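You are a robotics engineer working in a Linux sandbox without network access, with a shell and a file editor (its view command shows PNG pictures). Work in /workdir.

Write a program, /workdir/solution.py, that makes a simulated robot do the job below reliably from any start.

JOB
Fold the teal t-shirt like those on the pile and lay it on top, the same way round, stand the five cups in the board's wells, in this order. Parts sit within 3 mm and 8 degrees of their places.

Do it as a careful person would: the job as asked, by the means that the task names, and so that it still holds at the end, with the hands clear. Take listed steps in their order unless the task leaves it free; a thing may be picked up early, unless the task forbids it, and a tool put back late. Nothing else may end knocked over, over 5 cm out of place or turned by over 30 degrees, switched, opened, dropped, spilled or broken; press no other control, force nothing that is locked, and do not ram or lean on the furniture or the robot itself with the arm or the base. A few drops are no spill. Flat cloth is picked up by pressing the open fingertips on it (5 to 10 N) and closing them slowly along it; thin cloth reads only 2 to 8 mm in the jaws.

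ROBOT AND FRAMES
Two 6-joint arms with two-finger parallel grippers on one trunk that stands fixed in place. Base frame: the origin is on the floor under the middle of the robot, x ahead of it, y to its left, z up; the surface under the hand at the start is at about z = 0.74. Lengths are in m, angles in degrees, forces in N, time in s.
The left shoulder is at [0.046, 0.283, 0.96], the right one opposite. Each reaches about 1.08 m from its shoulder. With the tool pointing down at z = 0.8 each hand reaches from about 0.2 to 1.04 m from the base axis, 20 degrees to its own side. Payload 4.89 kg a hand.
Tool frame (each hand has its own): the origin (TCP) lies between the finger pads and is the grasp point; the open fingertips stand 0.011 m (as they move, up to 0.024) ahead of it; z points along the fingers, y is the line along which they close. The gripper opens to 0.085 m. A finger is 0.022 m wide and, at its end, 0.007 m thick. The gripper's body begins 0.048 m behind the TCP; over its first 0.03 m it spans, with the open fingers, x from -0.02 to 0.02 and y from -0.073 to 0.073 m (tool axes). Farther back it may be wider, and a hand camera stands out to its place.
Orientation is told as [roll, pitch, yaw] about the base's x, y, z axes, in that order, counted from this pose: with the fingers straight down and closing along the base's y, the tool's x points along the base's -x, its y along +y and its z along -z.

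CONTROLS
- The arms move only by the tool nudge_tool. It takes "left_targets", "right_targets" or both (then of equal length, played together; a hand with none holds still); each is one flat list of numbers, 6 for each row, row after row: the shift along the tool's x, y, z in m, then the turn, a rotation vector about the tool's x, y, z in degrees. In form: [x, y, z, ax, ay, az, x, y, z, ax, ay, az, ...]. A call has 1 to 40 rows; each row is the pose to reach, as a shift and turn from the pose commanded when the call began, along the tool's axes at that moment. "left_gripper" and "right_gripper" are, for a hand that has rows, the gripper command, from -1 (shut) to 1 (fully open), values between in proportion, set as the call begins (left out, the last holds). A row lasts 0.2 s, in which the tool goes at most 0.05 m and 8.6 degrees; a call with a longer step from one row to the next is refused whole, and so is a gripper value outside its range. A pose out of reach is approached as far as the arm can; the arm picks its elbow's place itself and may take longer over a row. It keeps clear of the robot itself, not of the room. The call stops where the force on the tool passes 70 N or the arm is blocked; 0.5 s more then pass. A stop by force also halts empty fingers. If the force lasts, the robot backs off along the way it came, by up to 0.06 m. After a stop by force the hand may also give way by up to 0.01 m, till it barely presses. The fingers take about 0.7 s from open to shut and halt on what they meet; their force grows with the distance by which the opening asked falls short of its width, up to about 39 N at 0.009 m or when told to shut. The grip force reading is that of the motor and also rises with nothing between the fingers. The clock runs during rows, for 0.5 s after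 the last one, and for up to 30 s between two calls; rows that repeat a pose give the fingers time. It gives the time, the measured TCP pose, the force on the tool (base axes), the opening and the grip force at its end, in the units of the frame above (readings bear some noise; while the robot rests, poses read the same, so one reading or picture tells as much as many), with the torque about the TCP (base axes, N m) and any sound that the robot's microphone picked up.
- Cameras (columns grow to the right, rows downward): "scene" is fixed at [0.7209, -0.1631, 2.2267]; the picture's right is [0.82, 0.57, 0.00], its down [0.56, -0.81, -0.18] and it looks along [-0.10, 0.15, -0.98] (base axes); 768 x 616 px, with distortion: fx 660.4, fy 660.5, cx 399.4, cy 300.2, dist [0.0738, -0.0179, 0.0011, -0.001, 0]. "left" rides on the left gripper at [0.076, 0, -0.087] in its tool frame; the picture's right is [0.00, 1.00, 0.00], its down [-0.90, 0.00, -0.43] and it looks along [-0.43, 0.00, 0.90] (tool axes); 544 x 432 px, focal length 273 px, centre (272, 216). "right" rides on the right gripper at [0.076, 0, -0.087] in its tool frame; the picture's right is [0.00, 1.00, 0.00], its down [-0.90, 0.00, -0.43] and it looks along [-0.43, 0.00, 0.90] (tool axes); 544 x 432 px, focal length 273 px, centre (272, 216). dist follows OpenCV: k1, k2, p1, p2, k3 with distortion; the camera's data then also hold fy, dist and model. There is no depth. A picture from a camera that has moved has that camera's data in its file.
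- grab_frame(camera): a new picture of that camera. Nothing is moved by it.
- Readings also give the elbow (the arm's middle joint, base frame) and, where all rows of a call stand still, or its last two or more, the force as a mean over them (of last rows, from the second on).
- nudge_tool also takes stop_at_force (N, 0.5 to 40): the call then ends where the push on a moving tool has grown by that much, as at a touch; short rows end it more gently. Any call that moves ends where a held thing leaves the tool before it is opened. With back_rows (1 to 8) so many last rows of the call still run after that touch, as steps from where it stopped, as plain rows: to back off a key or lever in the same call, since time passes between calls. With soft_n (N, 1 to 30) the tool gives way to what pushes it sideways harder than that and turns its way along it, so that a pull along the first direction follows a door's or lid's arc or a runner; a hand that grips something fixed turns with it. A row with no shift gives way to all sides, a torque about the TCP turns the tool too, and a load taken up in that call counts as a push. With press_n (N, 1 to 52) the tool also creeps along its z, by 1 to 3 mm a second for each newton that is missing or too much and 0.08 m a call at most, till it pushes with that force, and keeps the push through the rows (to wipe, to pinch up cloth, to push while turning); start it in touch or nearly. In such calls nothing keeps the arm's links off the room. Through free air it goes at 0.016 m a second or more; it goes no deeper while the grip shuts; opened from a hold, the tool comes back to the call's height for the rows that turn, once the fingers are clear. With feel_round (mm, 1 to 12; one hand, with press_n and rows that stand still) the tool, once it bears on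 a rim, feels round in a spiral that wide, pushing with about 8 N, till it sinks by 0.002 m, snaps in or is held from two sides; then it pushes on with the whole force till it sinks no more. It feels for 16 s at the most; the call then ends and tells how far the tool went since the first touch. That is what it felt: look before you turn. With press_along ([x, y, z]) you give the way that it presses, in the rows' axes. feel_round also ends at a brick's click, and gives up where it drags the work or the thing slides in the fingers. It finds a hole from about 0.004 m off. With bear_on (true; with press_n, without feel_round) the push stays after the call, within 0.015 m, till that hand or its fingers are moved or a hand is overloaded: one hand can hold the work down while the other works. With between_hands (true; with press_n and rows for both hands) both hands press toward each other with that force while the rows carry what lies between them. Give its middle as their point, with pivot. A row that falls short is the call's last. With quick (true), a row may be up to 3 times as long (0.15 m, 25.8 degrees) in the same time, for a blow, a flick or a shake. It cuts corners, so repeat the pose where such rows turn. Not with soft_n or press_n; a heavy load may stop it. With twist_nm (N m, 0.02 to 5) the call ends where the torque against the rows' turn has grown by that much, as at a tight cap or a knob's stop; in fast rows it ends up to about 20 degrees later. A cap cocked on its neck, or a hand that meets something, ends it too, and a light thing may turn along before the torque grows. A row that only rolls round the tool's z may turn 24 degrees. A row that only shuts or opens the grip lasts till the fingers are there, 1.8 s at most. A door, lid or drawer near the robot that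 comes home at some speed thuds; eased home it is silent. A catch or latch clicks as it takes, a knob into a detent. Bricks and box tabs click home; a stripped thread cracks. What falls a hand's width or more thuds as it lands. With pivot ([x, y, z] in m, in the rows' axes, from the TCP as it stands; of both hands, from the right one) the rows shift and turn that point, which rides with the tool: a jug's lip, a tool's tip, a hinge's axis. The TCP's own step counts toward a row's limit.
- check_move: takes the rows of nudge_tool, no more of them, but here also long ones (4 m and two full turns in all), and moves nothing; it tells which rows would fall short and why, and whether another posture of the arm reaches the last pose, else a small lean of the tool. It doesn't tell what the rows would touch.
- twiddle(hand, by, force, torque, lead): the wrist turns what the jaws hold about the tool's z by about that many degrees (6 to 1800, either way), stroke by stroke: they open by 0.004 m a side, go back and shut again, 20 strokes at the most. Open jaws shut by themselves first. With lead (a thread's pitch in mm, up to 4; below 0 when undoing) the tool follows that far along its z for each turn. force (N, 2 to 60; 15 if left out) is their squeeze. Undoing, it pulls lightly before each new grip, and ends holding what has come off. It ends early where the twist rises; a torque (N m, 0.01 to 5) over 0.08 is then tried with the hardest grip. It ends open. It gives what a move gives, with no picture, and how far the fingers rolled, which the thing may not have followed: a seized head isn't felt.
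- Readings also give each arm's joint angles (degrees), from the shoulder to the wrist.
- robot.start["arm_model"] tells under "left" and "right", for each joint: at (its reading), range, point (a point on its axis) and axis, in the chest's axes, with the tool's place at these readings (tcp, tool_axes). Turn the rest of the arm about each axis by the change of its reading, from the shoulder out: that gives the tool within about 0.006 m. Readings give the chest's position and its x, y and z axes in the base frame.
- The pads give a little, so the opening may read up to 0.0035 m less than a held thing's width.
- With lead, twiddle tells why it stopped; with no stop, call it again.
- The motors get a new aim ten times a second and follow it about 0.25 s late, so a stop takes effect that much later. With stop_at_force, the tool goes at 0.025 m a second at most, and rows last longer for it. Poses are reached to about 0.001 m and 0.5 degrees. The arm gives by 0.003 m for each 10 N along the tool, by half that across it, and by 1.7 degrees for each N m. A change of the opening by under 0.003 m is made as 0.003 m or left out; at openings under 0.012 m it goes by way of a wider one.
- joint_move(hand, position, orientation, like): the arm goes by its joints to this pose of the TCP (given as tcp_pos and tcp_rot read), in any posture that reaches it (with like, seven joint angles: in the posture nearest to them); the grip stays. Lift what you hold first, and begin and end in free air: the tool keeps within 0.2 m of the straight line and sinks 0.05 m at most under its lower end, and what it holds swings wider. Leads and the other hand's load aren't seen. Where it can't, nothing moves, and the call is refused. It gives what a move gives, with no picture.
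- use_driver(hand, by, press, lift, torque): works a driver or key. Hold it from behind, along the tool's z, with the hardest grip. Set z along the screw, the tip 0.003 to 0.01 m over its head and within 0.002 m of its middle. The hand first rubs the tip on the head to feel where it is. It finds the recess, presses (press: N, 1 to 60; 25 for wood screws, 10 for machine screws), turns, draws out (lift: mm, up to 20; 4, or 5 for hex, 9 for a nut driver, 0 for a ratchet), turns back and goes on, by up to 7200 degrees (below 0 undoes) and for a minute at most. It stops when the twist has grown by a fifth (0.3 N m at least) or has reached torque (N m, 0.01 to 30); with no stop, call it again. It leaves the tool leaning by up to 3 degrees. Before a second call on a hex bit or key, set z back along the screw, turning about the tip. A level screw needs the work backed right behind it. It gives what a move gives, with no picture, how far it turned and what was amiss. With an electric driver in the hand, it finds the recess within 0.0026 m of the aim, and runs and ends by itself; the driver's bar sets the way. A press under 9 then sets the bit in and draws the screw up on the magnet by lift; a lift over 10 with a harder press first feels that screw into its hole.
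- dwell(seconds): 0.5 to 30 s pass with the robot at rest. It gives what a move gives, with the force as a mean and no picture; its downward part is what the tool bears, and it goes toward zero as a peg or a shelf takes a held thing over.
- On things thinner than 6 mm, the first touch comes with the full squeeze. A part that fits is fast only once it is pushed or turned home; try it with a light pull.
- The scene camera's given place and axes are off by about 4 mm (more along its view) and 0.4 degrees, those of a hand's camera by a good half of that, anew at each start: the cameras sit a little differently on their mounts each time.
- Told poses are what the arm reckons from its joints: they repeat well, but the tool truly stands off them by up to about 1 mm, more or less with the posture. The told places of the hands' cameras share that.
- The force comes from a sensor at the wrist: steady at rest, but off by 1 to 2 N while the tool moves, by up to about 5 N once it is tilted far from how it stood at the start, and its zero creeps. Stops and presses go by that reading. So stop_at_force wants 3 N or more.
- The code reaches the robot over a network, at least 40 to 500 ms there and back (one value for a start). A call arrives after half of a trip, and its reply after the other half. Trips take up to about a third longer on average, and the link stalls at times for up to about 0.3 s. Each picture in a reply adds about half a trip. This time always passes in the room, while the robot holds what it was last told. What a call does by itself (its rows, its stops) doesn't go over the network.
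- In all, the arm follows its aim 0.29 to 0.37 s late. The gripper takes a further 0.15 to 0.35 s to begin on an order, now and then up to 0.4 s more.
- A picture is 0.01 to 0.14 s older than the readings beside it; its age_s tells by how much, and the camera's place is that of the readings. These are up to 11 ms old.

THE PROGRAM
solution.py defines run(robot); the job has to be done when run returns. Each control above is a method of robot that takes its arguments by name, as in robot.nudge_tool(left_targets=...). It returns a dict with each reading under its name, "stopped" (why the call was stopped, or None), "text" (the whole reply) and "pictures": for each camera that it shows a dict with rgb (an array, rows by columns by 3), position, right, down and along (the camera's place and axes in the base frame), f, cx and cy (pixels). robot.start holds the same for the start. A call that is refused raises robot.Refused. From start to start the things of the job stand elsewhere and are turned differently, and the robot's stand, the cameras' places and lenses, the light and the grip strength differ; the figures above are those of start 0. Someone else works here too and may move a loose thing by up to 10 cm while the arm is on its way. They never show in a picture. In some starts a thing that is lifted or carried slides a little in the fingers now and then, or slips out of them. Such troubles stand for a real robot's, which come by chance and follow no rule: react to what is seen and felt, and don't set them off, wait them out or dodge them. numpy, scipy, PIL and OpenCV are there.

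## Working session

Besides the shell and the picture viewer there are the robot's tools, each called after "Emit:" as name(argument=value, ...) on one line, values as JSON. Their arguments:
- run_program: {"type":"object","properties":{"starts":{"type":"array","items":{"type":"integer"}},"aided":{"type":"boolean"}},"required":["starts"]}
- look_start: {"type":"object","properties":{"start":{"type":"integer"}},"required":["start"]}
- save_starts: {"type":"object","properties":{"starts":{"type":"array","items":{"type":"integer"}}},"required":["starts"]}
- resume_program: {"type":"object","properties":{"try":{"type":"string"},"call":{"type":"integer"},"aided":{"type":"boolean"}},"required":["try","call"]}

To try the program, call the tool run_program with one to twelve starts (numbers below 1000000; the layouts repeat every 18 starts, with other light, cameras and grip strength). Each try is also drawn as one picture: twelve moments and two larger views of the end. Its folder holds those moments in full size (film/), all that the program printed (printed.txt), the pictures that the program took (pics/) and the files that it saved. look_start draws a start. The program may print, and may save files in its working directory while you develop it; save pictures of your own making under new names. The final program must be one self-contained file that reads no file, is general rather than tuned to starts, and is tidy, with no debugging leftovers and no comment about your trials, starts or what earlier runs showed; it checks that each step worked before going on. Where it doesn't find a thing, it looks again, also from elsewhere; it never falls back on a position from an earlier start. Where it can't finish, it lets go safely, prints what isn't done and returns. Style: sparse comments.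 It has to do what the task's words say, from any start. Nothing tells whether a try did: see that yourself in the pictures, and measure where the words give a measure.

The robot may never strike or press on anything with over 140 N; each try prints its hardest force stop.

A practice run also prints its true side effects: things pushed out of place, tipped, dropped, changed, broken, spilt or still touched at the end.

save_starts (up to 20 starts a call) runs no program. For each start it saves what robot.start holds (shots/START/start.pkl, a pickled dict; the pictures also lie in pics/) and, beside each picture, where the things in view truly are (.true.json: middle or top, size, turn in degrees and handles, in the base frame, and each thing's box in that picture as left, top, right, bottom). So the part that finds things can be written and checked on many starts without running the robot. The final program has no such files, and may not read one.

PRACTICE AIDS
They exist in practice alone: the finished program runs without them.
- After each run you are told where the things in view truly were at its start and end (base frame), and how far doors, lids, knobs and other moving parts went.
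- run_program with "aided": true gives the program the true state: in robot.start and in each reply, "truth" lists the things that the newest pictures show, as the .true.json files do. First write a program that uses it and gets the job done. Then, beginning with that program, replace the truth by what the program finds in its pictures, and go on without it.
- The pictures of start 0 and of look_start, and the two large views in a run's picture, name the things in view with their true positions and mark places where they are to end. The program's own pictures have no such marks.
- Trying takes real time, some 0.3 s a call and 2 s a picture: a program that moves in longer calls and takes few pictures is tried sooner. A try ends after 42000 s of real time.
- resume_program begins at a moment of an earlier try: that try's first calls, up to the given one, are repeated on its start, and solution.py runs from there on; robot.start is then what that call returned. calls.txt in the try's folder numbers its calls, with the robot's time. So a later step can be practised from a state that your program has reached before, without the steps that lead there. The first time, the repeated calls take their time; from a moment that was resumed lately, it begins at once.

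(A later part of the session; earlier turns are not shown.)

View /workdir/v/r31a.jpg

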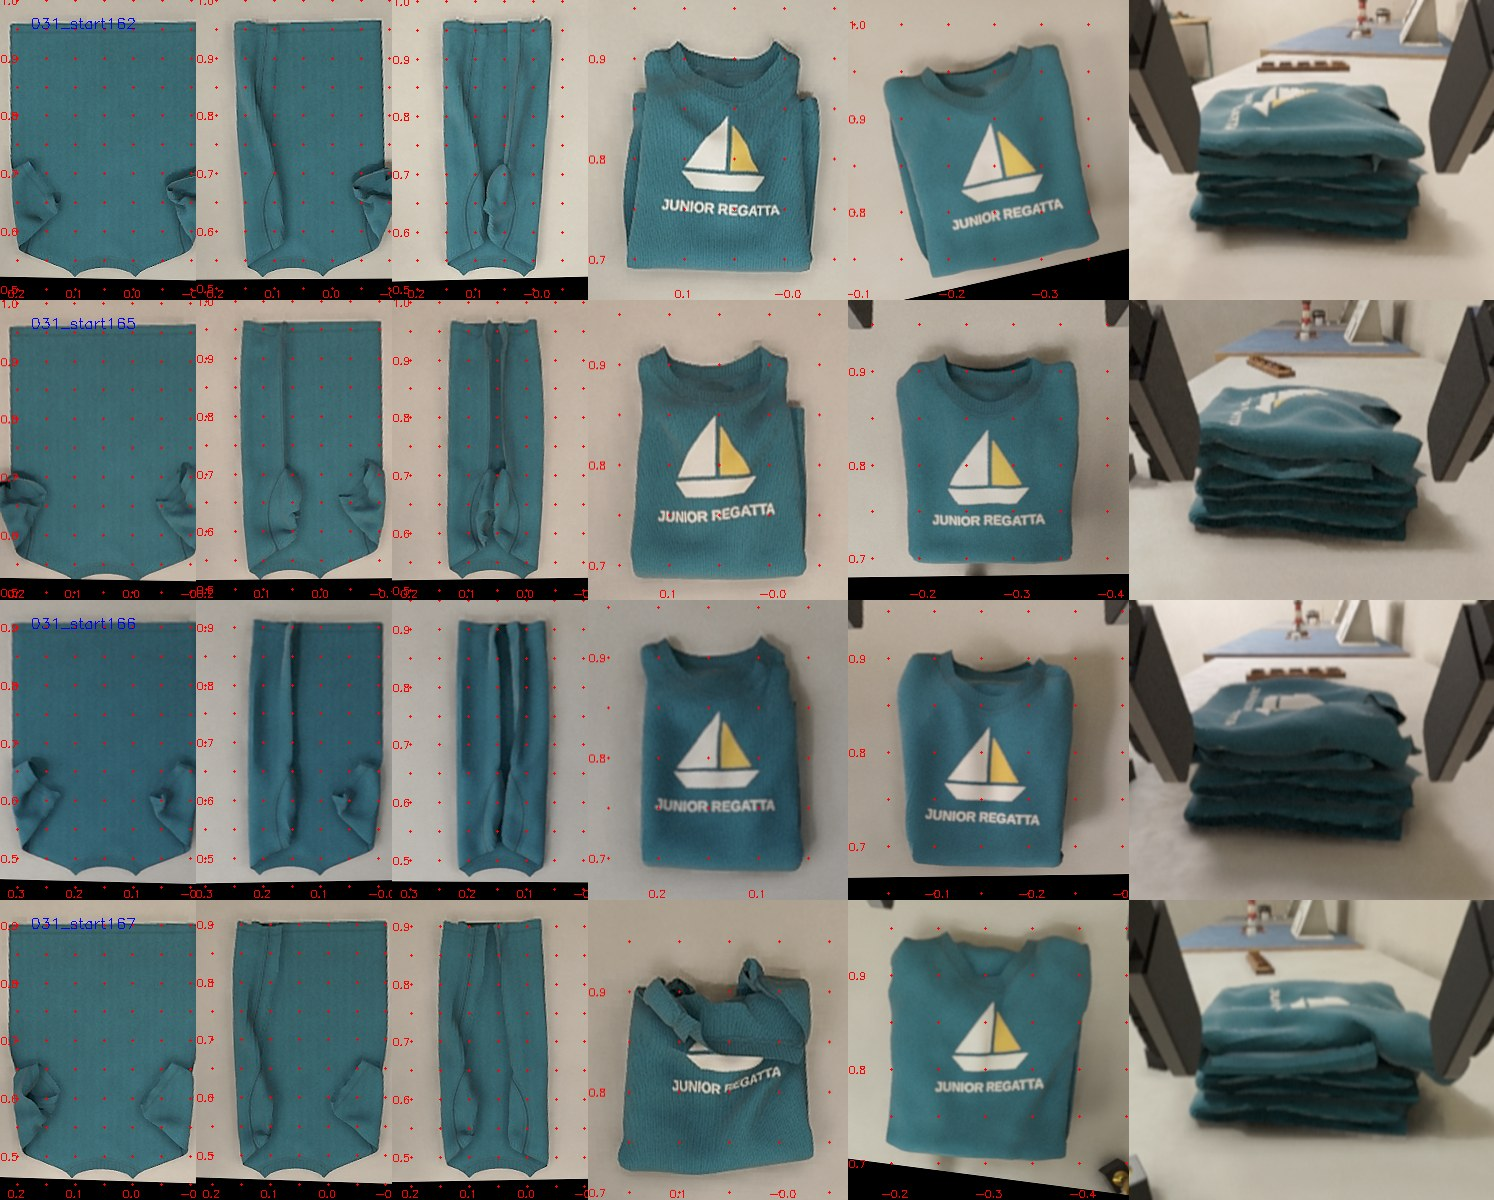

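View /workdir/v/r31b.jpg

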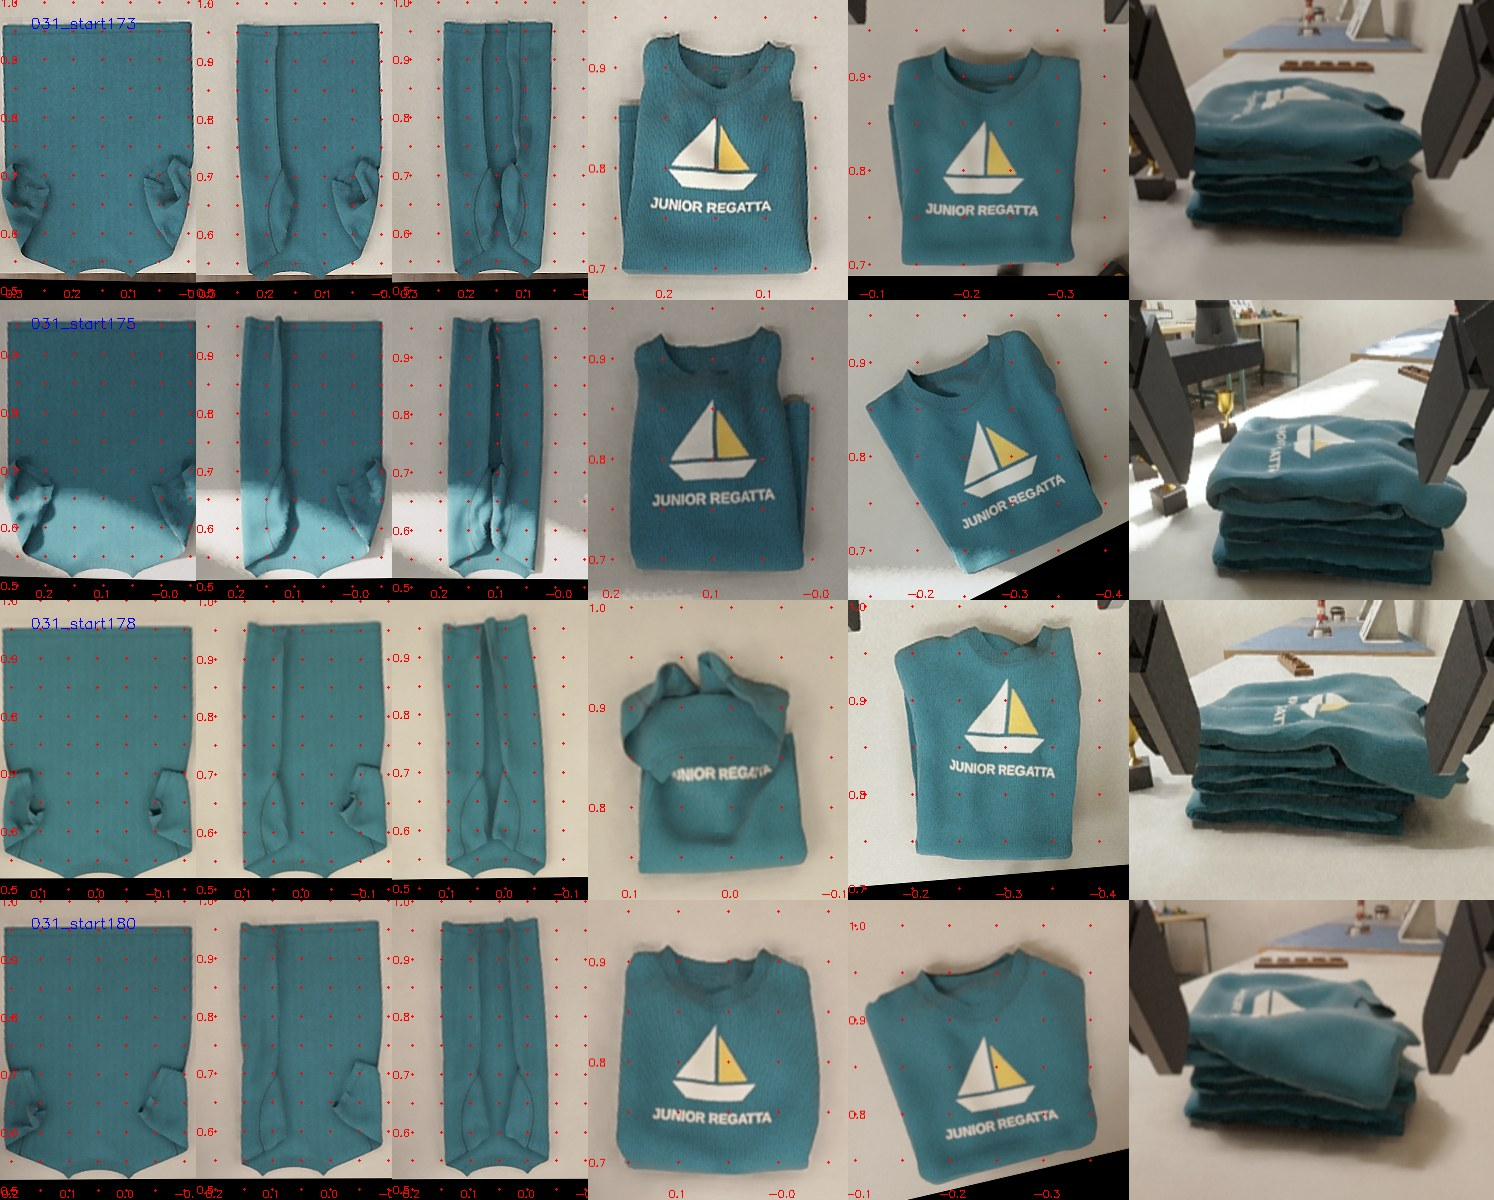

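```bash
cd /workdir && cat src/a_geom.py src/b_view.py
```

```text
"""Folds the t-shirt, lays it on the pile, then stands the five cups in the board's wells."""
import contextlib
import itertools

import cv2
import numpy as np
from scipy.ndimage import map_coordinates
from scipy.optimize import minimize
from scipy.spatial.transform import Rotation

TABLE = 0.74
UP = np.array([0.0, 0.0, 1.0])
DOWN = np.diag([-1.0, 1.0, -1.0])
SIDES = {"left": 1, "right": -1}


def mirrored(half):
    return np.array(half + [(u, -v) for u, v in half[::-1] if v], float)


# Flat things are (x, y, heading); their own coordinates are u along the heading and v to its left.
SHIRT = mirrored([(0, 0), (-0.004, 0.03), (-0.018, 0.053), (0.023, 0.142), (0.092, 0.26), (0.184, 0.203),
                  (0.166, 0.1665), (0.434, 0.1665)])
FOLDED = mirrored([(0.093, 0), (0.096, 0.028), (0.106, 0.048), (0.085, 0.09), (-0.106, 0.083), (-0.113, 0.05)])
PILE_HALF, PILE_TOP = (0.115, 0.095), 0.782
CUP_HALF, PLINTH, CUP_TALL = 0.015, 0.017, 0.062
PLINTH_POINTS = np.array(list(itertools.product((-0.0147, 0.0147), (-0.0147, 0.0147), (0, PLINTH))))
BOWL_POINTS = np.array([(r * np.cos(a), r * np.sin(a), z) for a in np.radians(range(0, 360, 24))
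                        for z, r in ((0.033, 0.005), (0.04, 0.0105), (0.049, 0.0135), (0.063, 0.015))])
BOARD_HALF, WELL_PITCH = (0.138, 0.027), 0.052
WELL_HALF, FELT_HALF, WELL_FLOOR, WELL_RIM = 0.0162, 0.0151, 0.754, 0.76


class Trouble(Exception):
    pass


def spin(x=0.0, y=0.0, z=0.0):
    return Rotation.from_rotvec([x, y, z], degrees=True).as_matrix()


def turn_of(R):
    return Rotation.from_matrix(R).as_rotvec(degrees=True)


def unit(v):
    return np.asarray(v, float) / np.linalg.norm(v)


def heading(deg):
    return np.array([np.cos(np.radians(deg)), np.sin(np.radians(deg)), 0.0])


def bearing(v):
    return np.degrees(np.arctan2(v[1], v[0]))


def wrap(deg, period=360):
    return (deg + period / 2) % period - period / 2


def apart(a, b):
    return float(np.hypot(a[0] - b[0], a[1] - b[1]))


def place(thing, uv, z=TABLE):
    """From a thing's own coordinates to the base frame."""
    uv = np.asarray(uv, float)
    return (np.array([thing[0], thing[1], z]) + uv[..., :1] * heading(thing[2])
            + uv[..., 1:2] * heading(thing[2] + 90))


def local(thing, pts):
    d = np.asarray(pts, float)[..., :2] - np.asarray(thing[:2])
    return np.stack([d @ heading(thing[2])[:2], d @ heading(thing[2] + 90)[:2]], -1)


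def box(a, b):
    return np.array([(a, b), (-a, b), (-a, -b), (a, -b)])


def outside(thing, half, pts):
    """How far points lie outside a thing's rectangle."""
    return np.linalg.norm(np.maximum(np.abs(local(thing, pts)) - half, 0), axis=-1)


# Seeing

class View:
    """A hand camera's picture as colour layers that can be sampled at places in the room."""

    def __init__(self, picture, hand, shift, opening):
        self.hand = hand
        self.camera = dict(picture, position=np.asarray(picture["position"]) + hand[1] @ shift)
        r, g, b = np.log(cv2.GaussianBlur(picture["rgb"].astype(np.float32), (0, 0), 0.7) + 8).transpose(2, 0, 1)
        rows, cols = np.indices(r.shape)
        x, y = np.abs(cols - picture["cx"]) / picture["f"], (rows - picture["cy"]) / picture["f"]
        free = (y < 0.015 + 1.1 * opening) | (y < 0.6) & (x < 3.7 * opening - 0.015) | (y < 0.42) & (x > 0.45 + 0.8 * y)
        teal = np.clip(((g + b) / 2 - r) / 0.4, 0, 1)
        lit = free & (np.maximum(r, g) <= max(np.log(235), np.percentile(r[free], 30)))
        plain = lit & (teal <= np.percentile(teal[lit], 10) + 0.15)
        table = plain & (b >= np.percentile(b[plain], 60))
        red, yellow = (tint - np.median(tint[table]) for tint in (r - g, g - b))
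        layers = {"teal": teal, "gold": np.clip((red + yellow) / 0.6, 0, 1), "yellow": np.clip(2 * yellow - 0.4, 0, 1),
                  "red": red, "wood": np.clip(red / 0.3, 0, 1), "dark": -g}
        self.layers = {name: np.where(free, layer, np.nan) for name, layer in layers.items()} | {"pad": -g}

    def pixels(self, pts, shift=0.0):
        cam = self.camera
        d = np.asarray(pts, float) - cam["position"] - shift
        depth = np.maximum(d @ cam["along"], 1e-3)[..., None]
        return cam["f"] * np.stack([d @ cam["right"], d @ cam["down"]], -1) / depth + (cam["cx"] - 0.5, cam["cy"] - 0.5)

    def sample(self, layer, px):
        return map_coordinates(self.layers[layer], [px[..., 1], px[..., 0]], order=1, cval=np.nan)

    def at(self, layer, pts):
        return self.sample(layer, self.pixels(pts))

    def hide(self, layer, pts):
        cv2.fillConvexPoly(self.layers[layer], np.round(hull(self.pixels(pts))).astype(np.int32), np.nan)

    def steps(self, layer, edge, gap):
        """The layer's drop from inside to outside along an edge, and each sample's weight."""
        px, normal, weight = edge
        drop = self.sample(layer, px - gap * normal) - self.sample(layer, px + gap * normal)
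        return np.nan_to_num(drop), weight * np.isfinite(drop)

    def contrast(self, layer, edge, gap, cap=np.inf):
        drop, weight = self.steps(layer, edge, gap)
        return np.clip(drop, -cap, cap) @ weight / max(weight.sum(), 0.5 * edge[2].sum())


def hull(px):
    return cv2.convexHull(px.reshape(-1, 2).astype(np.float32))[:, 0].astype(float)


def border(polygon, count=8, sides=slice(None)):
    """Sample points, outward normals and weights along the sides of a polygon."""
    step = np.roll(polygon, -1, 0) - polygon
    sense = np.sign(np.sum(polygon[:, 0] * step[:, 1] - polygon[:, 1] * step[:, 0]))
    polygon, step = polygon[sides], step[sides]
    length = np.linalg.norm(step, axis=1) + 1e-9
    px = polygon[:, None] + step[:, None] * ((np.arange(count) + 0.5) / count)[:, None]
    normal = sense * step[:, ::-1] * [1, -1] / length[:, None]
    return px.reshape(-1, 2), normal.repeat(count, 0), length.repeat(count)


def joined(edges):
    return tuple(np.concatenate(part) for part in zip(*edges))


def fit(score, guess, scale, gaps):
    """Maximise score(parameters, gap) from coarse gaps to fine."""
    x, scale = np.array(guess, float), np.array(scale, float)
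    for gap in gaps:
        simplex = np.vstack([np.zeros(len(x)), np.eye(len(x))]) * gap
        best = minimize(lambda d: -score(x + d * scale, gap), simplex[0], method="Nelder-Mead",
                        options=dict(initial_simplex=simplex, xatol=0.03 * gap, fatol=1e-3, maxfev=150))
        x = x + best.x * scale
    return x, -best.fun


def mount_shift(views, width):
    """The camera's offset on its mount, from where the finger pads show."""
    pad = np.array([(0.011, 0.001, -0.035), (0.011, 0.001, 0), (0.011, 0, 0), (-0.011, 0, 0),
                    (-0.011, 0, -0.023)]) + [0, width / 2, 0.0098]

    def score(shift, gap):
        total = 0
        for view in views:
            tcp, R = view.hand
            edges = [border(view.pixels(tcp + pad * [1, m, 1] @ R.T, R @ shift), 10, [0, 2, 3]) for m in (1, -1)]
            total += view.contrast("pad", joined(edges), gap, 0.6)
        return total / len(views)

    grid = itertools.product(*[np.arange(-0.008, 0.009, 0.004)] * 3)
    return fit(score, max(map(np.array, grid), key=lambda s: score(s, 6)), [0.0005] * 3, (5, 2.5, 1))


CELL = 0.005
GRID = np.stack(np.meshgrid(np.arange(0.25, 1.35, CELL), np.arange(-0.9, 0.9, CELL), 0.0, indexing="ij"), -1)[:, :, 0]


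def evidence(views, layer, z, grid=GRID):
    """A layer seen from above: 1 for it, -1 against it, 0 where nothing is seen."""
    maps = np.array([view.at(layer, grid + z * UP) for view in views])
    seen = np.isfinite(maps).sum(0)
    return np.where(seen > 0, 2 * np.nansum(maps, 0) / np.maximum(seen, 1) - 1, 0).astype(np.float32)


def painted(polygon, origin, shape):
    corners = np.round((polygon[:, 1::-1] - origin[1::-1]) / CELL).astype(np.int32)
    return cv2.fillPoly(np.zeros(shape, np.uint8), [corners], 1)


def search(signs, outline, angles=range(-180, 180, 6)):
    """Where an outline best matches a map of evidence."""
    half = int(np.linalg.norm(outline, axis=1).max() / CELL) + 5
    found = []
    for angle in angles:
        inner = painted(place((0, 0, angle), outline), np.full(2, -half * CELL), (2 * half + 1,) * 2)
        kernel = 2.0 * inner - cv2.dilate(inner, np.ones((7, 7), np.uint8))
        match = cv2.filter2D(signs, -1, kernel / np.abs(kernel).sum(), borderType=cv2.BORDER_CONSTANT)
        i = np.unravel_index(match.argmax(), match.shape)
        found.append((match[i], (*GRID[i][:2], angle)))
    return max(found)[1]


def fit_outline(views, layer, outline, guess, z, sides=slice(None)):
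    """Fit a flat thing's outline; a side that faces the camera shows down to the table."""
    middles, normals, _ = border(place(guess, outline)[:, :2], 1)
    drops = [(np.sum((v.camera["position"][:2] - middles) * normals, 1) > 0) * (z - TABLE) for v in views]

    def score(pose, gap):
        total = seen = whole = 0
        for view, drop in zip(views, drops):
            top, foot = (border(view.pixels(place(pose, outline, h)), 10, sides) for h in (z, (z + 3 * TABLE) / 4))
            px = np.where(drop[sides].repeat(10)[:, None] > 0, foot[0], top[0])
            step, weight = view.steps(layer, (px, *top[1:]), gap)
            total, seen, whole = total + step @ weight, seen + weight.sum(), whole + top[2].sum()
        return total / max(seen, 0.7 * whole / len(views))
    return fit(score, guess, (0.002, 0.002, 0.4), (10, 5, 2.5, 1.5))


def fit_pile(views, guess, top, ways=(0, 180)):
    return max((fit_outline(views, "teal", FOLDED, np.add(guess, (0, 0, way)), top - 0.004) for way in ways),
               key=lambda found: found[1])


def patch(spot, half, cell=0.002):
    span = np.arange(-half, half, cell)
    return np.stack(np.meshgrid(spot[0] + span, spot[1] + span, 0.0, indexing="ij"), -1)[:, :, 0]


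def cloth_points(view, spot, z):
    """Points that cover the piece of cloth nearest to the spot."""
    grid = patch(spot, 0.4)
    mask = (evidence([view], "teal", z, grid) > 0.05).astype(np.uint8)
    mask = cv2.morphologyEx(mask, cv2.MORPH_OPEN, np.ones((3, 3), np.uint8))
    pieces = [c for c in cv2.findContours(mask, cv2.RETR_EXTERNAL, cv2.CHAIN_APPROX_NONE)[0] if cv2.contourArea(c) > 3000]
    if not pieces:
        raise Trouble("the shirt is not in sight")
    piece = max(pieces, key=lambda c: cv2.pointPolygonTest(c, (len(grid) / 2, len(grid) / 2), True))
    return grid[cv2.drawContours(np.zeros_like(mask), [piece], 0, 1, -1) > 0]


def squared(points, guess):
    """A frame on the middle of a folded garment's near edge, and the garment's length and width."""
    uv = local(guess, points)
    us = uv[:, 0].min() + np.ptp(uv[:, 0]) * np.array([0.1, 0.14, 0.18, 0.22, 0.26, 0.84, 0.87, 0.9])
    spans = np.array([np.percentile(uv[np.abs(uv[:, 0] - u) < 0.004, 1], [0, 100]) for u in us])
    slope, offset = np.polyfit(us, spans.mean(1), 1)
    frame = (*place(guess, (0, offset))[:2], guess[2] + bearing((1, slope)))
    uv = local(frame, points)
    near, far = np.percentile(uv[np.abs(np.abs(uv[:, 1]) - 0.055) < 0.015, 0], [0.5, 99.5])
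    return np.array([*place(frame, (near, 0))[:2], frame[2]]), far - near, np.ptp(uv[:, 1])


def change(before, after, layer, spot):
    """The share of the table around a spot that has gained or lost a colour between two views."""
    old, new = (evidence([view], layer, spot[2], patch(spot, 0.06)) for view in (before, after))
    return np.sum(old * new < -0.3) / max(np.sum(old * new != 0), 1000)


def cup_edges(view, cup, lying=False, z=TABLE):
    """The borders of a cup's bowl and of what shows of its plinth. A lying cup's bowl points along its heading."""
    R = spin(z=cup[2]) @ spin(y=90 * lying)
    foot = np.array([*cup[:2], z + CUP_HALF * lying]) - PLINTH / 2 * lying * R[:, 2]
    bowl, plinth = (hull(view.pixels(foot + part @ R.T)) for part in (BOWL_POINTS, PLINTH_POINTS))
    px, normal, weight = border(plinth, 8)
    middles, out, _ = border(bowl, 1)
    clear = (px @ out.T - np.sum(middles * out, 1)).max(1)
    return border(bowl, 2), (px, normal, weight * np.clip(clear / 2, 0, 1) + 1e-6)


def fit_cup(view, bowl, lying=False):
    """Fit a cup whose bowl shows where that of a cup standing at this place would."""
    def parts(cup, gap):
        edges = cup_edges(view, cup, lying)
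        return view.contrast("gold", edges[0], gap), view.contrast("dark", edges[1], gap, 0.6) / 0.6

    ray = (*bowl[:2], TABLE + 0.054) - view.camera["position"]
    pixel = np.linalg.norm(ray) / view.camera["f"]
    scale = (pixel, pixel, (1500 if lying else 3500) * pixel)
    if lying:
        low = bowl[:2] - ray[:2] / ray[2] * (0.054 - CUP_HALF)
        seeds = [(*(low - 0.043 * heading(a)[:2]), a) for a in range(0, 360, 10)]
    else:
        rough = fit(lambda cup, gap: parts(cup, gap)[0], (*bowl[:2], 0), scale, (4, 2))[0]
        seeds = [(*rough[:2], a) for a in range(0, 90, 10)]
    seed = max(seeds, key=lambda cup: sum(parts(cup, 2 + lying)))
    cup = fit(lambda c, gap: sum(parts(c, gap)), seed, scale, (4, 2, 1.2)[not lying:])[0]
    return np.append(cup, lying), np.sqrt(np.prod(np.maximum(parts(cup, max(2, 0.0025 / pixel)), 0)))


def distinct(fits):
    kept = []
    for found in sorted(fits, key=lambda f: -f[1]):
        if all(apart(found[0], other[0]) > 0.028 for other in kept):
            kept.append(found)
    return kept


def find_bowls(view):
    def ring(size):
        samples = np.array([view.at("gold", GRID + size * heading(a) + (TABLE + 0.054) * UP) for a in range(0, 360, 30)])
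        return np.nan_to_num(samples, nan=0.4).mean(0, dtype=np.float32)
    match = ring(0.009) - ring(0.024)
    peaks = np.argwhere((match > 0.4) & (match == cv2.dilate(match, np.ones((5, 5), np.uint8))))
    return [GRID[tuple(i)] for i in sorted(peaks, key=lambda i: -match[tuple(i)])[:14]]


def find_cups(view, wanted=lambda spot: True, least=0.5):
    """(cup, score) for each cup in sight."""
    found = []
    for bowl in filter(wanted, find_bowls(view)):
        fits = [fit_cup(view, bowl)]
        if fits[0][1] < 0.75:
            fits.append(fit_cup(view, bowl, True))
        found.append(max(fits, key=lambda f: f[1]))
    return distinct([f for f in found if f[1] > least])


def well_at(board, i):
    return np.array([*place(board, ((i - 2) * WELL_PITCH, 0))[:2], board[2]])


def well_edge(view, well):
    """The part of a well's red floor that shows past its rim."""
    floor, rim = (hull(view.pixels(place(well, box(half, half), z))).astype(np.float32)
                  for half, z in ((FELT_HALF, WELL_FLOOR), (WELL_HALF, WELL_RIM)))
    area, shown = cv2.intersectConvexConvex(floor, rim)
    return border(shown[:, 0].astype(float) if area > 1 else floor.astype(float), 6)


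def fit_wells(view, guess, wells):
    def score(board, gap):
        return view.contrast("red", joined([well_edge(view, well_at(board, i)) for i in wells]), gap, 0.5)
    pixel = np.linalg.norm(view.camera["position"] - (*guess[:2], TABLE)) / view.camera["f"]
    return fit(score, guess, (pixel, pixel, 500 * pixel), (5, 2.5, 1.2))


def felt_shows(view, well):
    """The share of a well's floor that shows red."""
    spots = np.array(list(itertools.product((-0.007, 0, 0.007), repeat=2)))
    return np.mean(np.nan_to_num(view.at("red", place(well, spots, WELL_FLOOR))) > 0.65)


def bowl_shows(view, well):
    """How well a bowl shows just where that of a cup standing in the well would."""
    return view.contrast("yellow", cup_edges(view, well, z=WELL_FLOOR)[0], 3)


def find_board(views, known=()):
    outline = box(*BOARD_HALF)
    board, score = fit_outline(views, "wood", outline, search(evidence(views, "wood", 0.75), outline), 0.753)
    board[2] = wrap(board[2], 180)
    slid = [np.array([*place(board, (u, 0))[:2], board[2]]) for u in np.arange(-0.02, 0.021, 0.002)] + list(known)
    wells = [[well_at(b, i) for i in range(5)] for b in slid]
    marks = [sum(max(v.contrast("red", well_edge(v, w), 3, 0.5), bowl_shows(v, w)) for w in row for v in views)
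             for row in wells]
    return slid[np.argmax(marks)], score
```

```bash
cd /workdir && cat src/c_rig.py src/d_scene.py src/g_main.py
```

```text
# Moving. A pose is (TCP position, tool axes).

SHOULDER = {"left": np.array([0.06, 0.42, 0.96]), "right": np.array([0.06, -0.42, 0.96])}
PARKED = {side: (np.array([0.48, 0.52 * m, 1.0]), DOWN) for side, m in SIDES.items()}
LENS = np.array([0.076, 0.0, -0.087])
TIP, OPEN, CRUISE, FULL_STRETCH = 0.024, 0.085, 0.89, 0.8


def tool(yaw=0.0, lean=0.0):
    """Fingers down, leant so that they point along the yaw."""
    return spin(z=yaw) @ spin(y=-lean) @ DOWN


def at_tip(tip, R):
    """The pose that has the lowest corner of the shut fingertips at the height of tip."""
    return tip - TIP * R[:, 2] + 0.011 * abs(R[2, 0]) * UP, R


def moved(pose, by):
    return pose[0] + by, pose[1]


def tilt_and_yaw(R):
    axis = np.cross(-UP, R[:, 2])
    sine = np.linalg.norm(axis)
    tilt = axis / max(sine, 1e-9) * np.degrees(np.arctan2(sine, -R[2, 2]))
    return np.array([tilt[0], tilt[1], bearing((spin(*tilt).T @ R @ DOWN)[:, 0])])


def blend(a, b, t):
    x, y, yaw = (1 - t) * tilt_and_yaw(a[1]) + t * tilt_and_yaw(b[1])
    return a[0] + t * (b[0] - a[0]), spin(x, y) @ tool(yaw)


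def stretch(side, pose):
    """The distance from shoulder to wrist that the pose needs."""
    p, R = pose
    wrist = p - 0.242 * R[:, 2] - SHOULDER[side]
    out = heading(bearing(wrist) + SIDES[side] * np.degrees(np.arcsin(min(1, 0.134 / np.hypot(*wrist[:2])))))
    wrist = wrist - 0.1 * unit(np.cross(R[:, 2], np.cross(UP, out)))
    return np.hypot(wrist @ out, wrist[2])


def reaches(side, poses):
    return all(stretch(side, pose) <= FULL_STRETCH for pose in poses)


def raised(side, pose, z=CRUISE):
    pose = moved(pose, max(0, z - pose[0][2]) * UP)
    while stretch(side, pose) > FULL_STRETCH + 0.005:
        pose = moved(pose, 0.005 * heading(bearing(SHOULDER[side] - pose[0])))
    return pose


def lookout(side, spot, distance, yaw=0.0):
    """The steepest reachable pose that shows the spot clear of the fingers."""
    for tilt in range(0, 60, 3):
        R = tool(yaw, tilt - 11)
        pose = np.array([*spot[:2], TABLE]) - distance * tool(yaw, tilt)[:, 2] - R @ LENS, R
        if stretch(side, pose) < FULL_STRETCH - 0.02:
            break
    return raised(side, pose)


def room(poses, width, cups):
    """The least gap between standing cups and the hand, taken as a set of balls."""
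    finger = [(width / 2 + 0.002, 0.014, 0.01), (width / 2 + 0.004, -0.005, 0.012),
              (width / 2 + 0.014, -0.03, 0.016), (0.048 + 0.1 * width, -0.062, 0.018)]
    balls = np.array([(0, m * y, z, r) for y, z, r in finger for m in (1, -1)]
                     + [(0, 0, -0.08, 0.036), (0, 0, -0.13, 0.045), (0.076, 0, -0.097, 0.032),
                        (0, 0, -0.19, 0.05), (0, 0, -0.245, 0.062)])
    centres = np.array([p + balls[:, :3] @ R.T for p, R in poses])
    beside = np.maximum(np.linalg.norm(centres[..., None, :2] - cups, axis=-1).min(-1) - 0.017, 0)
    above = np.maximum(centres[..., 2] - TABLE - CUP_TALL, 0)
    return (np.hypot(beside, above) - balls[:, 3]).min()


class Rig:
    def __init__(self, robot):
        self.robot, self.last = robot, robot.start
        self.aim = {side: self.pose(side) for side in SIDES}
        self.mount = {side: np.zeros(3) for side in SIDES}

    def pose(self, side):
        R = Rotation.from_euler("xyz", self.last[side + "_tcp_rot"], degrees=True).as_matrix()
        return np.array(self.last[side + "_tcp_pos"], float), R @ DOWN

    def width(self, side):
        return self.last[side + "_gripper_width"]

    def force(self, side):
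        return np.array(self.last[side + "_ft_force"], float)

    def look(self, side, holding=False):
        return self.view(side, self.robot.grab_frame(camera=side), holding)

    def view(self, side, reply, holding=False):
        return View(reply["pictures"][side], self.pose(side), self.mount[side], 0 if holding else self.width(side))

    def send(self, rows, grip, settled, options):
        args = dict(options)
        for side, poses in rows.items():
            p0, R0 = self.aim[side]
            args[side + "_targets"] = [float(x) for p, R in poses for x in (*(R0.T @ (p - p0)), *turn_of(R0.T @ R))]
            if grip is not None:
                args[side + "_gripper"] = float(np.clip(2 * grip / OPEN - 1, -1, 1))
        self.last = self.robot.nudge_tool(**args)
        for side, poses in rows.items():
            astray = np.linalg.norm(self.pose(side)[0] - poses[-1][0]) > 0.008
            unsure = settled or astray or self.last["stopped"] or "press_n" in options
            self.aim[side] = self.pose(side) if unsure else poses[-1]
        return self.last["stopped"]

    def follow(self, paths, grip=None, step=0.045, turn=8.0, hold=0, **options):
        """Run the hands through equally long lists of poses; tells why they stopped early, if they did."""
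        rows, now = {side: [] for side in paths}, {side: self.aim[side] for side in paths}
        for goals in zip(*paths.values()):
            count = 1
            for side, goal in zip(paths, goals):
                x, y, yaw = tilt_and_yaw(goal[1]) - tilt_and_yaw(now[side][1])
                count = max(count, np.linalg.norm(goal[0] - now[side][0]) / step, (np.hypot(x, y) + abs(yaw)) / turn)
            for side, goal in zip(paths, goals):
                rows[side] += [blend(now[side], goal, t) for t in np.linspace(0, 1, int(np.ceil(count)) + 1)[1:]]
                now[side] = goal
        rows = {side: poses + poses[-1:] * hold for side, poses in rows.items()}
        total = max(map(len, rows.values()))
        for i in range(0, total, 40):
            part = {side: poses[i:i + 40] for side, poses in rows.items()}
            stopped = self.send(part, grip if i == 0 else None, hold and i + 40 >= total, options)
            if stopped:
                return stopped
        return None

    def go(self, goals, **options):
        return self.follow({side: [pose] for side, pose in goals.items()}, **options)

    def shift(self, sides, by, **options):
        return self.go({side: moved(self.aim[side], by) for side in sides}, **options)

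    def grip(self, sides, width):
        self.shift(sides, np.zeros(3), grip=width, hold=1)

    def travel(self, goals, grip=None, gently=False):
        """Go up, across and down, clear of all that stands on the table."""
        if any(self.aim[side][0][2] < CRUISE - 0.01 for side in goals):
            self.go({side: raised(side, self.aim[side]) for side in goals})
        over = {side: raised(side, pose) for side, pose in goals.items()}
        pace = {} if gently else dict(step=0.11, turn=22.0, quick=True)
        stopped = self.go(over, grip=grip, hold=1, **pace)
        if not stopped and any(np.linalg.norm(over[side][0] - goals[side][0]) > 0.001 for side in goals):
            stopped = self.go(goals, hold=1)
        return stopped

    def park(self, *sides):
        self.travel({side: PARKED[side] for side in sides}, OPEN)

    def look_at(self, side, spot, distance, yaw=0.0):
        self.travel(PARKED | {side: lookout(side, spot, distance, yaw)}, OPEN)
        return self.look(side)


# The table as it is known

LOOKOUTS = [{"left": ((0.72, 0.42), 0.45, 0), "right": ((0.6, -0.36), 0.48, 0)},
            {"left": ((0.76, 0.1), 0.55, -25), "right": ((0.84, -0.3), 0.42, 0)},
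            {"left": ((0.58, 0.4), 0.55, 10), "right": ((0.6, -0.1), 0.45, 25)},
            {"left": ((0.9, 0.4), 0.5, 0), "right": ((0.7, -0.5), 0.45, -20)}]


def posts(thing, half):
    """A rectangular thing as a fence of cup-sized posts."""
    return list(border(place(thing, box(half[0] - 0.017, half[1] - 0.017))[:, :2], 10)[0])


def footprint(cup):
    return [cup[:2]] + [place(cup, (0.04, 0))[:2]] * int(cup[3])


class Scene:
    def __init__(self, rig):
        self.rig = rig
        self.shirt = self.pile = self.board = self.table = self.middle = None
        self.cups, self.seated, self.cloth = [], [], np.zeros((0, 3))

    def tour(self):
        """Yield the views that have been gathered, after each pair of lookouts."""
        views = []
        for stop in LOOKOUTS:
            self.rig.travel({side: lookout(side, *stop[side]) for side in SIDES}, OPEN)
            views += [self.rig.look(side) for side in SIDES]
            if len(views) > 2:
                yield views

    def calibrate(self):
        rig = self.rig
        first = {side: rig.view(side, rig.robot.start) for side in SIDES}
        rig.travel({side: lookout(side, *LOOKOUTS[0][side]) for side in SIDES}, OPEN)
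        for side in SIDES:
            shift, score = mount_shift([first[side], rig.look(side)], rig.width(side))
            if score > 0.3:
                rig.mount[side] = shift

    def survey(self):
        self.calibrate()
        for views in self.tour():
            cloth = evidence(views, "teal", TABLE)
            self.shirt, shirt_score = fit_outline(views, "teal", SHIRT, search(cloth, SHIRT), TABLE + 0.002)
            cloth = evidence(views, "teal", PILE_TOP)
            cloth[painted(place(self.shirt, SHIRT), GRID[0, 0], cloth.shape) > 0] = -1
            self.pile, pile_score = fit_pile(views[1::2], search(cloth, FOLDED), PILE_TOP)
            self.board, board_score = find_board(views[::2])
            self.cups = self.loose_cups(views[1::2])[:5]
            if min(shirt_score, pile_score, board_score) > 0.3 and len(self.cups) == 5:
                break
        if min(shirt_score, pile_score) < 0.25:
            raise Trouble("the flat shirt or its pile is not in sight")
        if board_score < 0.3:
            self.board = None
        top = cv2.morphologyEx((evidence(views, "wood", TABLE) < -0.2).astype(np.uint8), cv2.MORPH_CLOSE, np.ones((25, 25)))
        inner = cv2.erode(top, np.ones((21, 21)), borderValue=0) * (GRID[..., 0] > self.shirt[0] - 0.02)
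        self.table = GRID[::3, ::3, :2][inner[::3, ::3] > 0]
        self.middle = np.array([self.shirt[0] + 0.05, -0.04])

    def find_pile(self, top=PILE_TOP):
        """Look at the pile from above, and again if it has moved."""
        for distance in (0.4, 0.4, 0.5):
            view = self.rig.look_at("right", self.pile, distance, self.pile[2])
            cloth = evidence([view], "teal", top)
            cloth[outside(self.pile, PILE_HALF, GRID) > 0.11] = 0
            guess = search(cloth, FOLDED, self.pile[2] + np.arange(-40, 41, 5))
            pile, score = fit_pile([view], guess, top, (0, 180) if top == PILE_TOP else (0,))
            if score > 0.3:
                near, self.pile = apart(pile, self.pile) < 0.04, np.array([*pile[:2], wrap(pile[2])])
                if near:
                    return view
        raise Trouble("the pile is not in sight")

    def read_board(self):
        """Look at the board; gives the empty wells, and those where two looks agree that a cup sits badly."""
        doubted = []
        for turn in (0, 25, -25, 0, 25, -25):
            if self.board is None:
                self.board = next((board for board, score in map(find_board, self.tour()) if score > 0.3), None)
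            if self.board is None:
                break
            view = self.rig.look_at("left", self.board, 0.3, wrap(self.board[2] + 90, 180) + turn)
            known, (board, score) = self.board, find_board([view], [self.board])
            board[2] = known[2] + wrap(board[2] - known[2], 180)
            self.board = board if score > 0.3 else None
            if score > 0.3 and apart(board, known) < 0.03:
                empty = [i for i in range(5) if felt_shows(view, well_at(board, i)) > 0.7]
                if len(empty) > 1:
                    self.board = fit_wells(view, board, empty)[0]
                wells = {i: well_at(self.board, i) for i in range(5) if i not in empty}
                self.seated = [well[:2] for well in wells.values()]
                amiss = [i for i, well in wells.items() if bowl_shows(view, well) < 0.12]
                if amiss or not empty: note("board", empty, [round(float(bowl_shows(view, well)), 2) for well in wells.values()])
                if set(amiss) <= set(doubted):
                    return empty, amiss
                doubted = amiss
        raise Trouble("the board is not in sight")

    def loose_cups(self, views):
        fits = distinct([found for view in views for found in find_cups(view)])
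        return [cup for cup, _ in fits if outside(self.pile, PILE_HALF, cup) > 0.005
                and (self.board is None or outside(self.board, BOARD_HALF, cup) > 0.005)]

    def find_cups(self, count):
        for views in self.tour():
            self.cups = self.loose_cups(views)
            if len(self.cups) >= count:
                break

    def forget(self, cup):
        self.cups = [other for other in self.cups if apart(other, cup) > 0.02]

    def obstacles(self, but=None):
        """Where things stand up from the table, as cup-sized posts."""
        cups = [part for cup in self.cups if but is None or apart(cup, but) > 0.02 for part in footprint(cup)]
        board = [] if self.board is None else posts(self.board, BOARD_HALF)
        return np.array(cups + self.seated + board + posts(self.pile, PILE_HALF))

    def on_table(self, spot):
        return np.linalg.norm(self.table - spot[:2], axis=1).min() < 0.02

    def free_spot(self, wish, cup, allowed):
        """The nearest place to the wish that leaves room for a hand around a cup."""
        others = np.vstack([self.obstacles(cup), self.cloth[::40, :2]])
        for spot in self.table[np.argsort(np.linalg.norm(self.table - wish[:2], axis=1))]:
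            if np.linalg.norm(others - spot, axis=1).min() > 0.075 and outside(self.pile, PILE_HALF, spot) and allowed(spot):
                return spot
        raise Trouble("there is no free place for a cup")


def run(robot):
    rig = Rig(robot)
    scene = Scene(rig)
    cups = Cups(rig, scene)
    try:
        scene.survey()
    except (Trouble, robot.Refused) as trouble:
        print(f"The shirt is not folded and the cups are not placed: {trouble}.")
        return
    for step, work in (("folding the shirt onto the pile", Shirt(rig, scene, cups).fold),
                       ("standing the cups in the wells", cups.fill_wells)):
        try:
            work()
        except (Trouble, robot.Refused) as trouble:
            print(f"Not done: {step}; {trouble}.")
            cups.put_down()
            rig.grip(SIDES, CUP_OPEN)
    rig.park(*SIDES)
```

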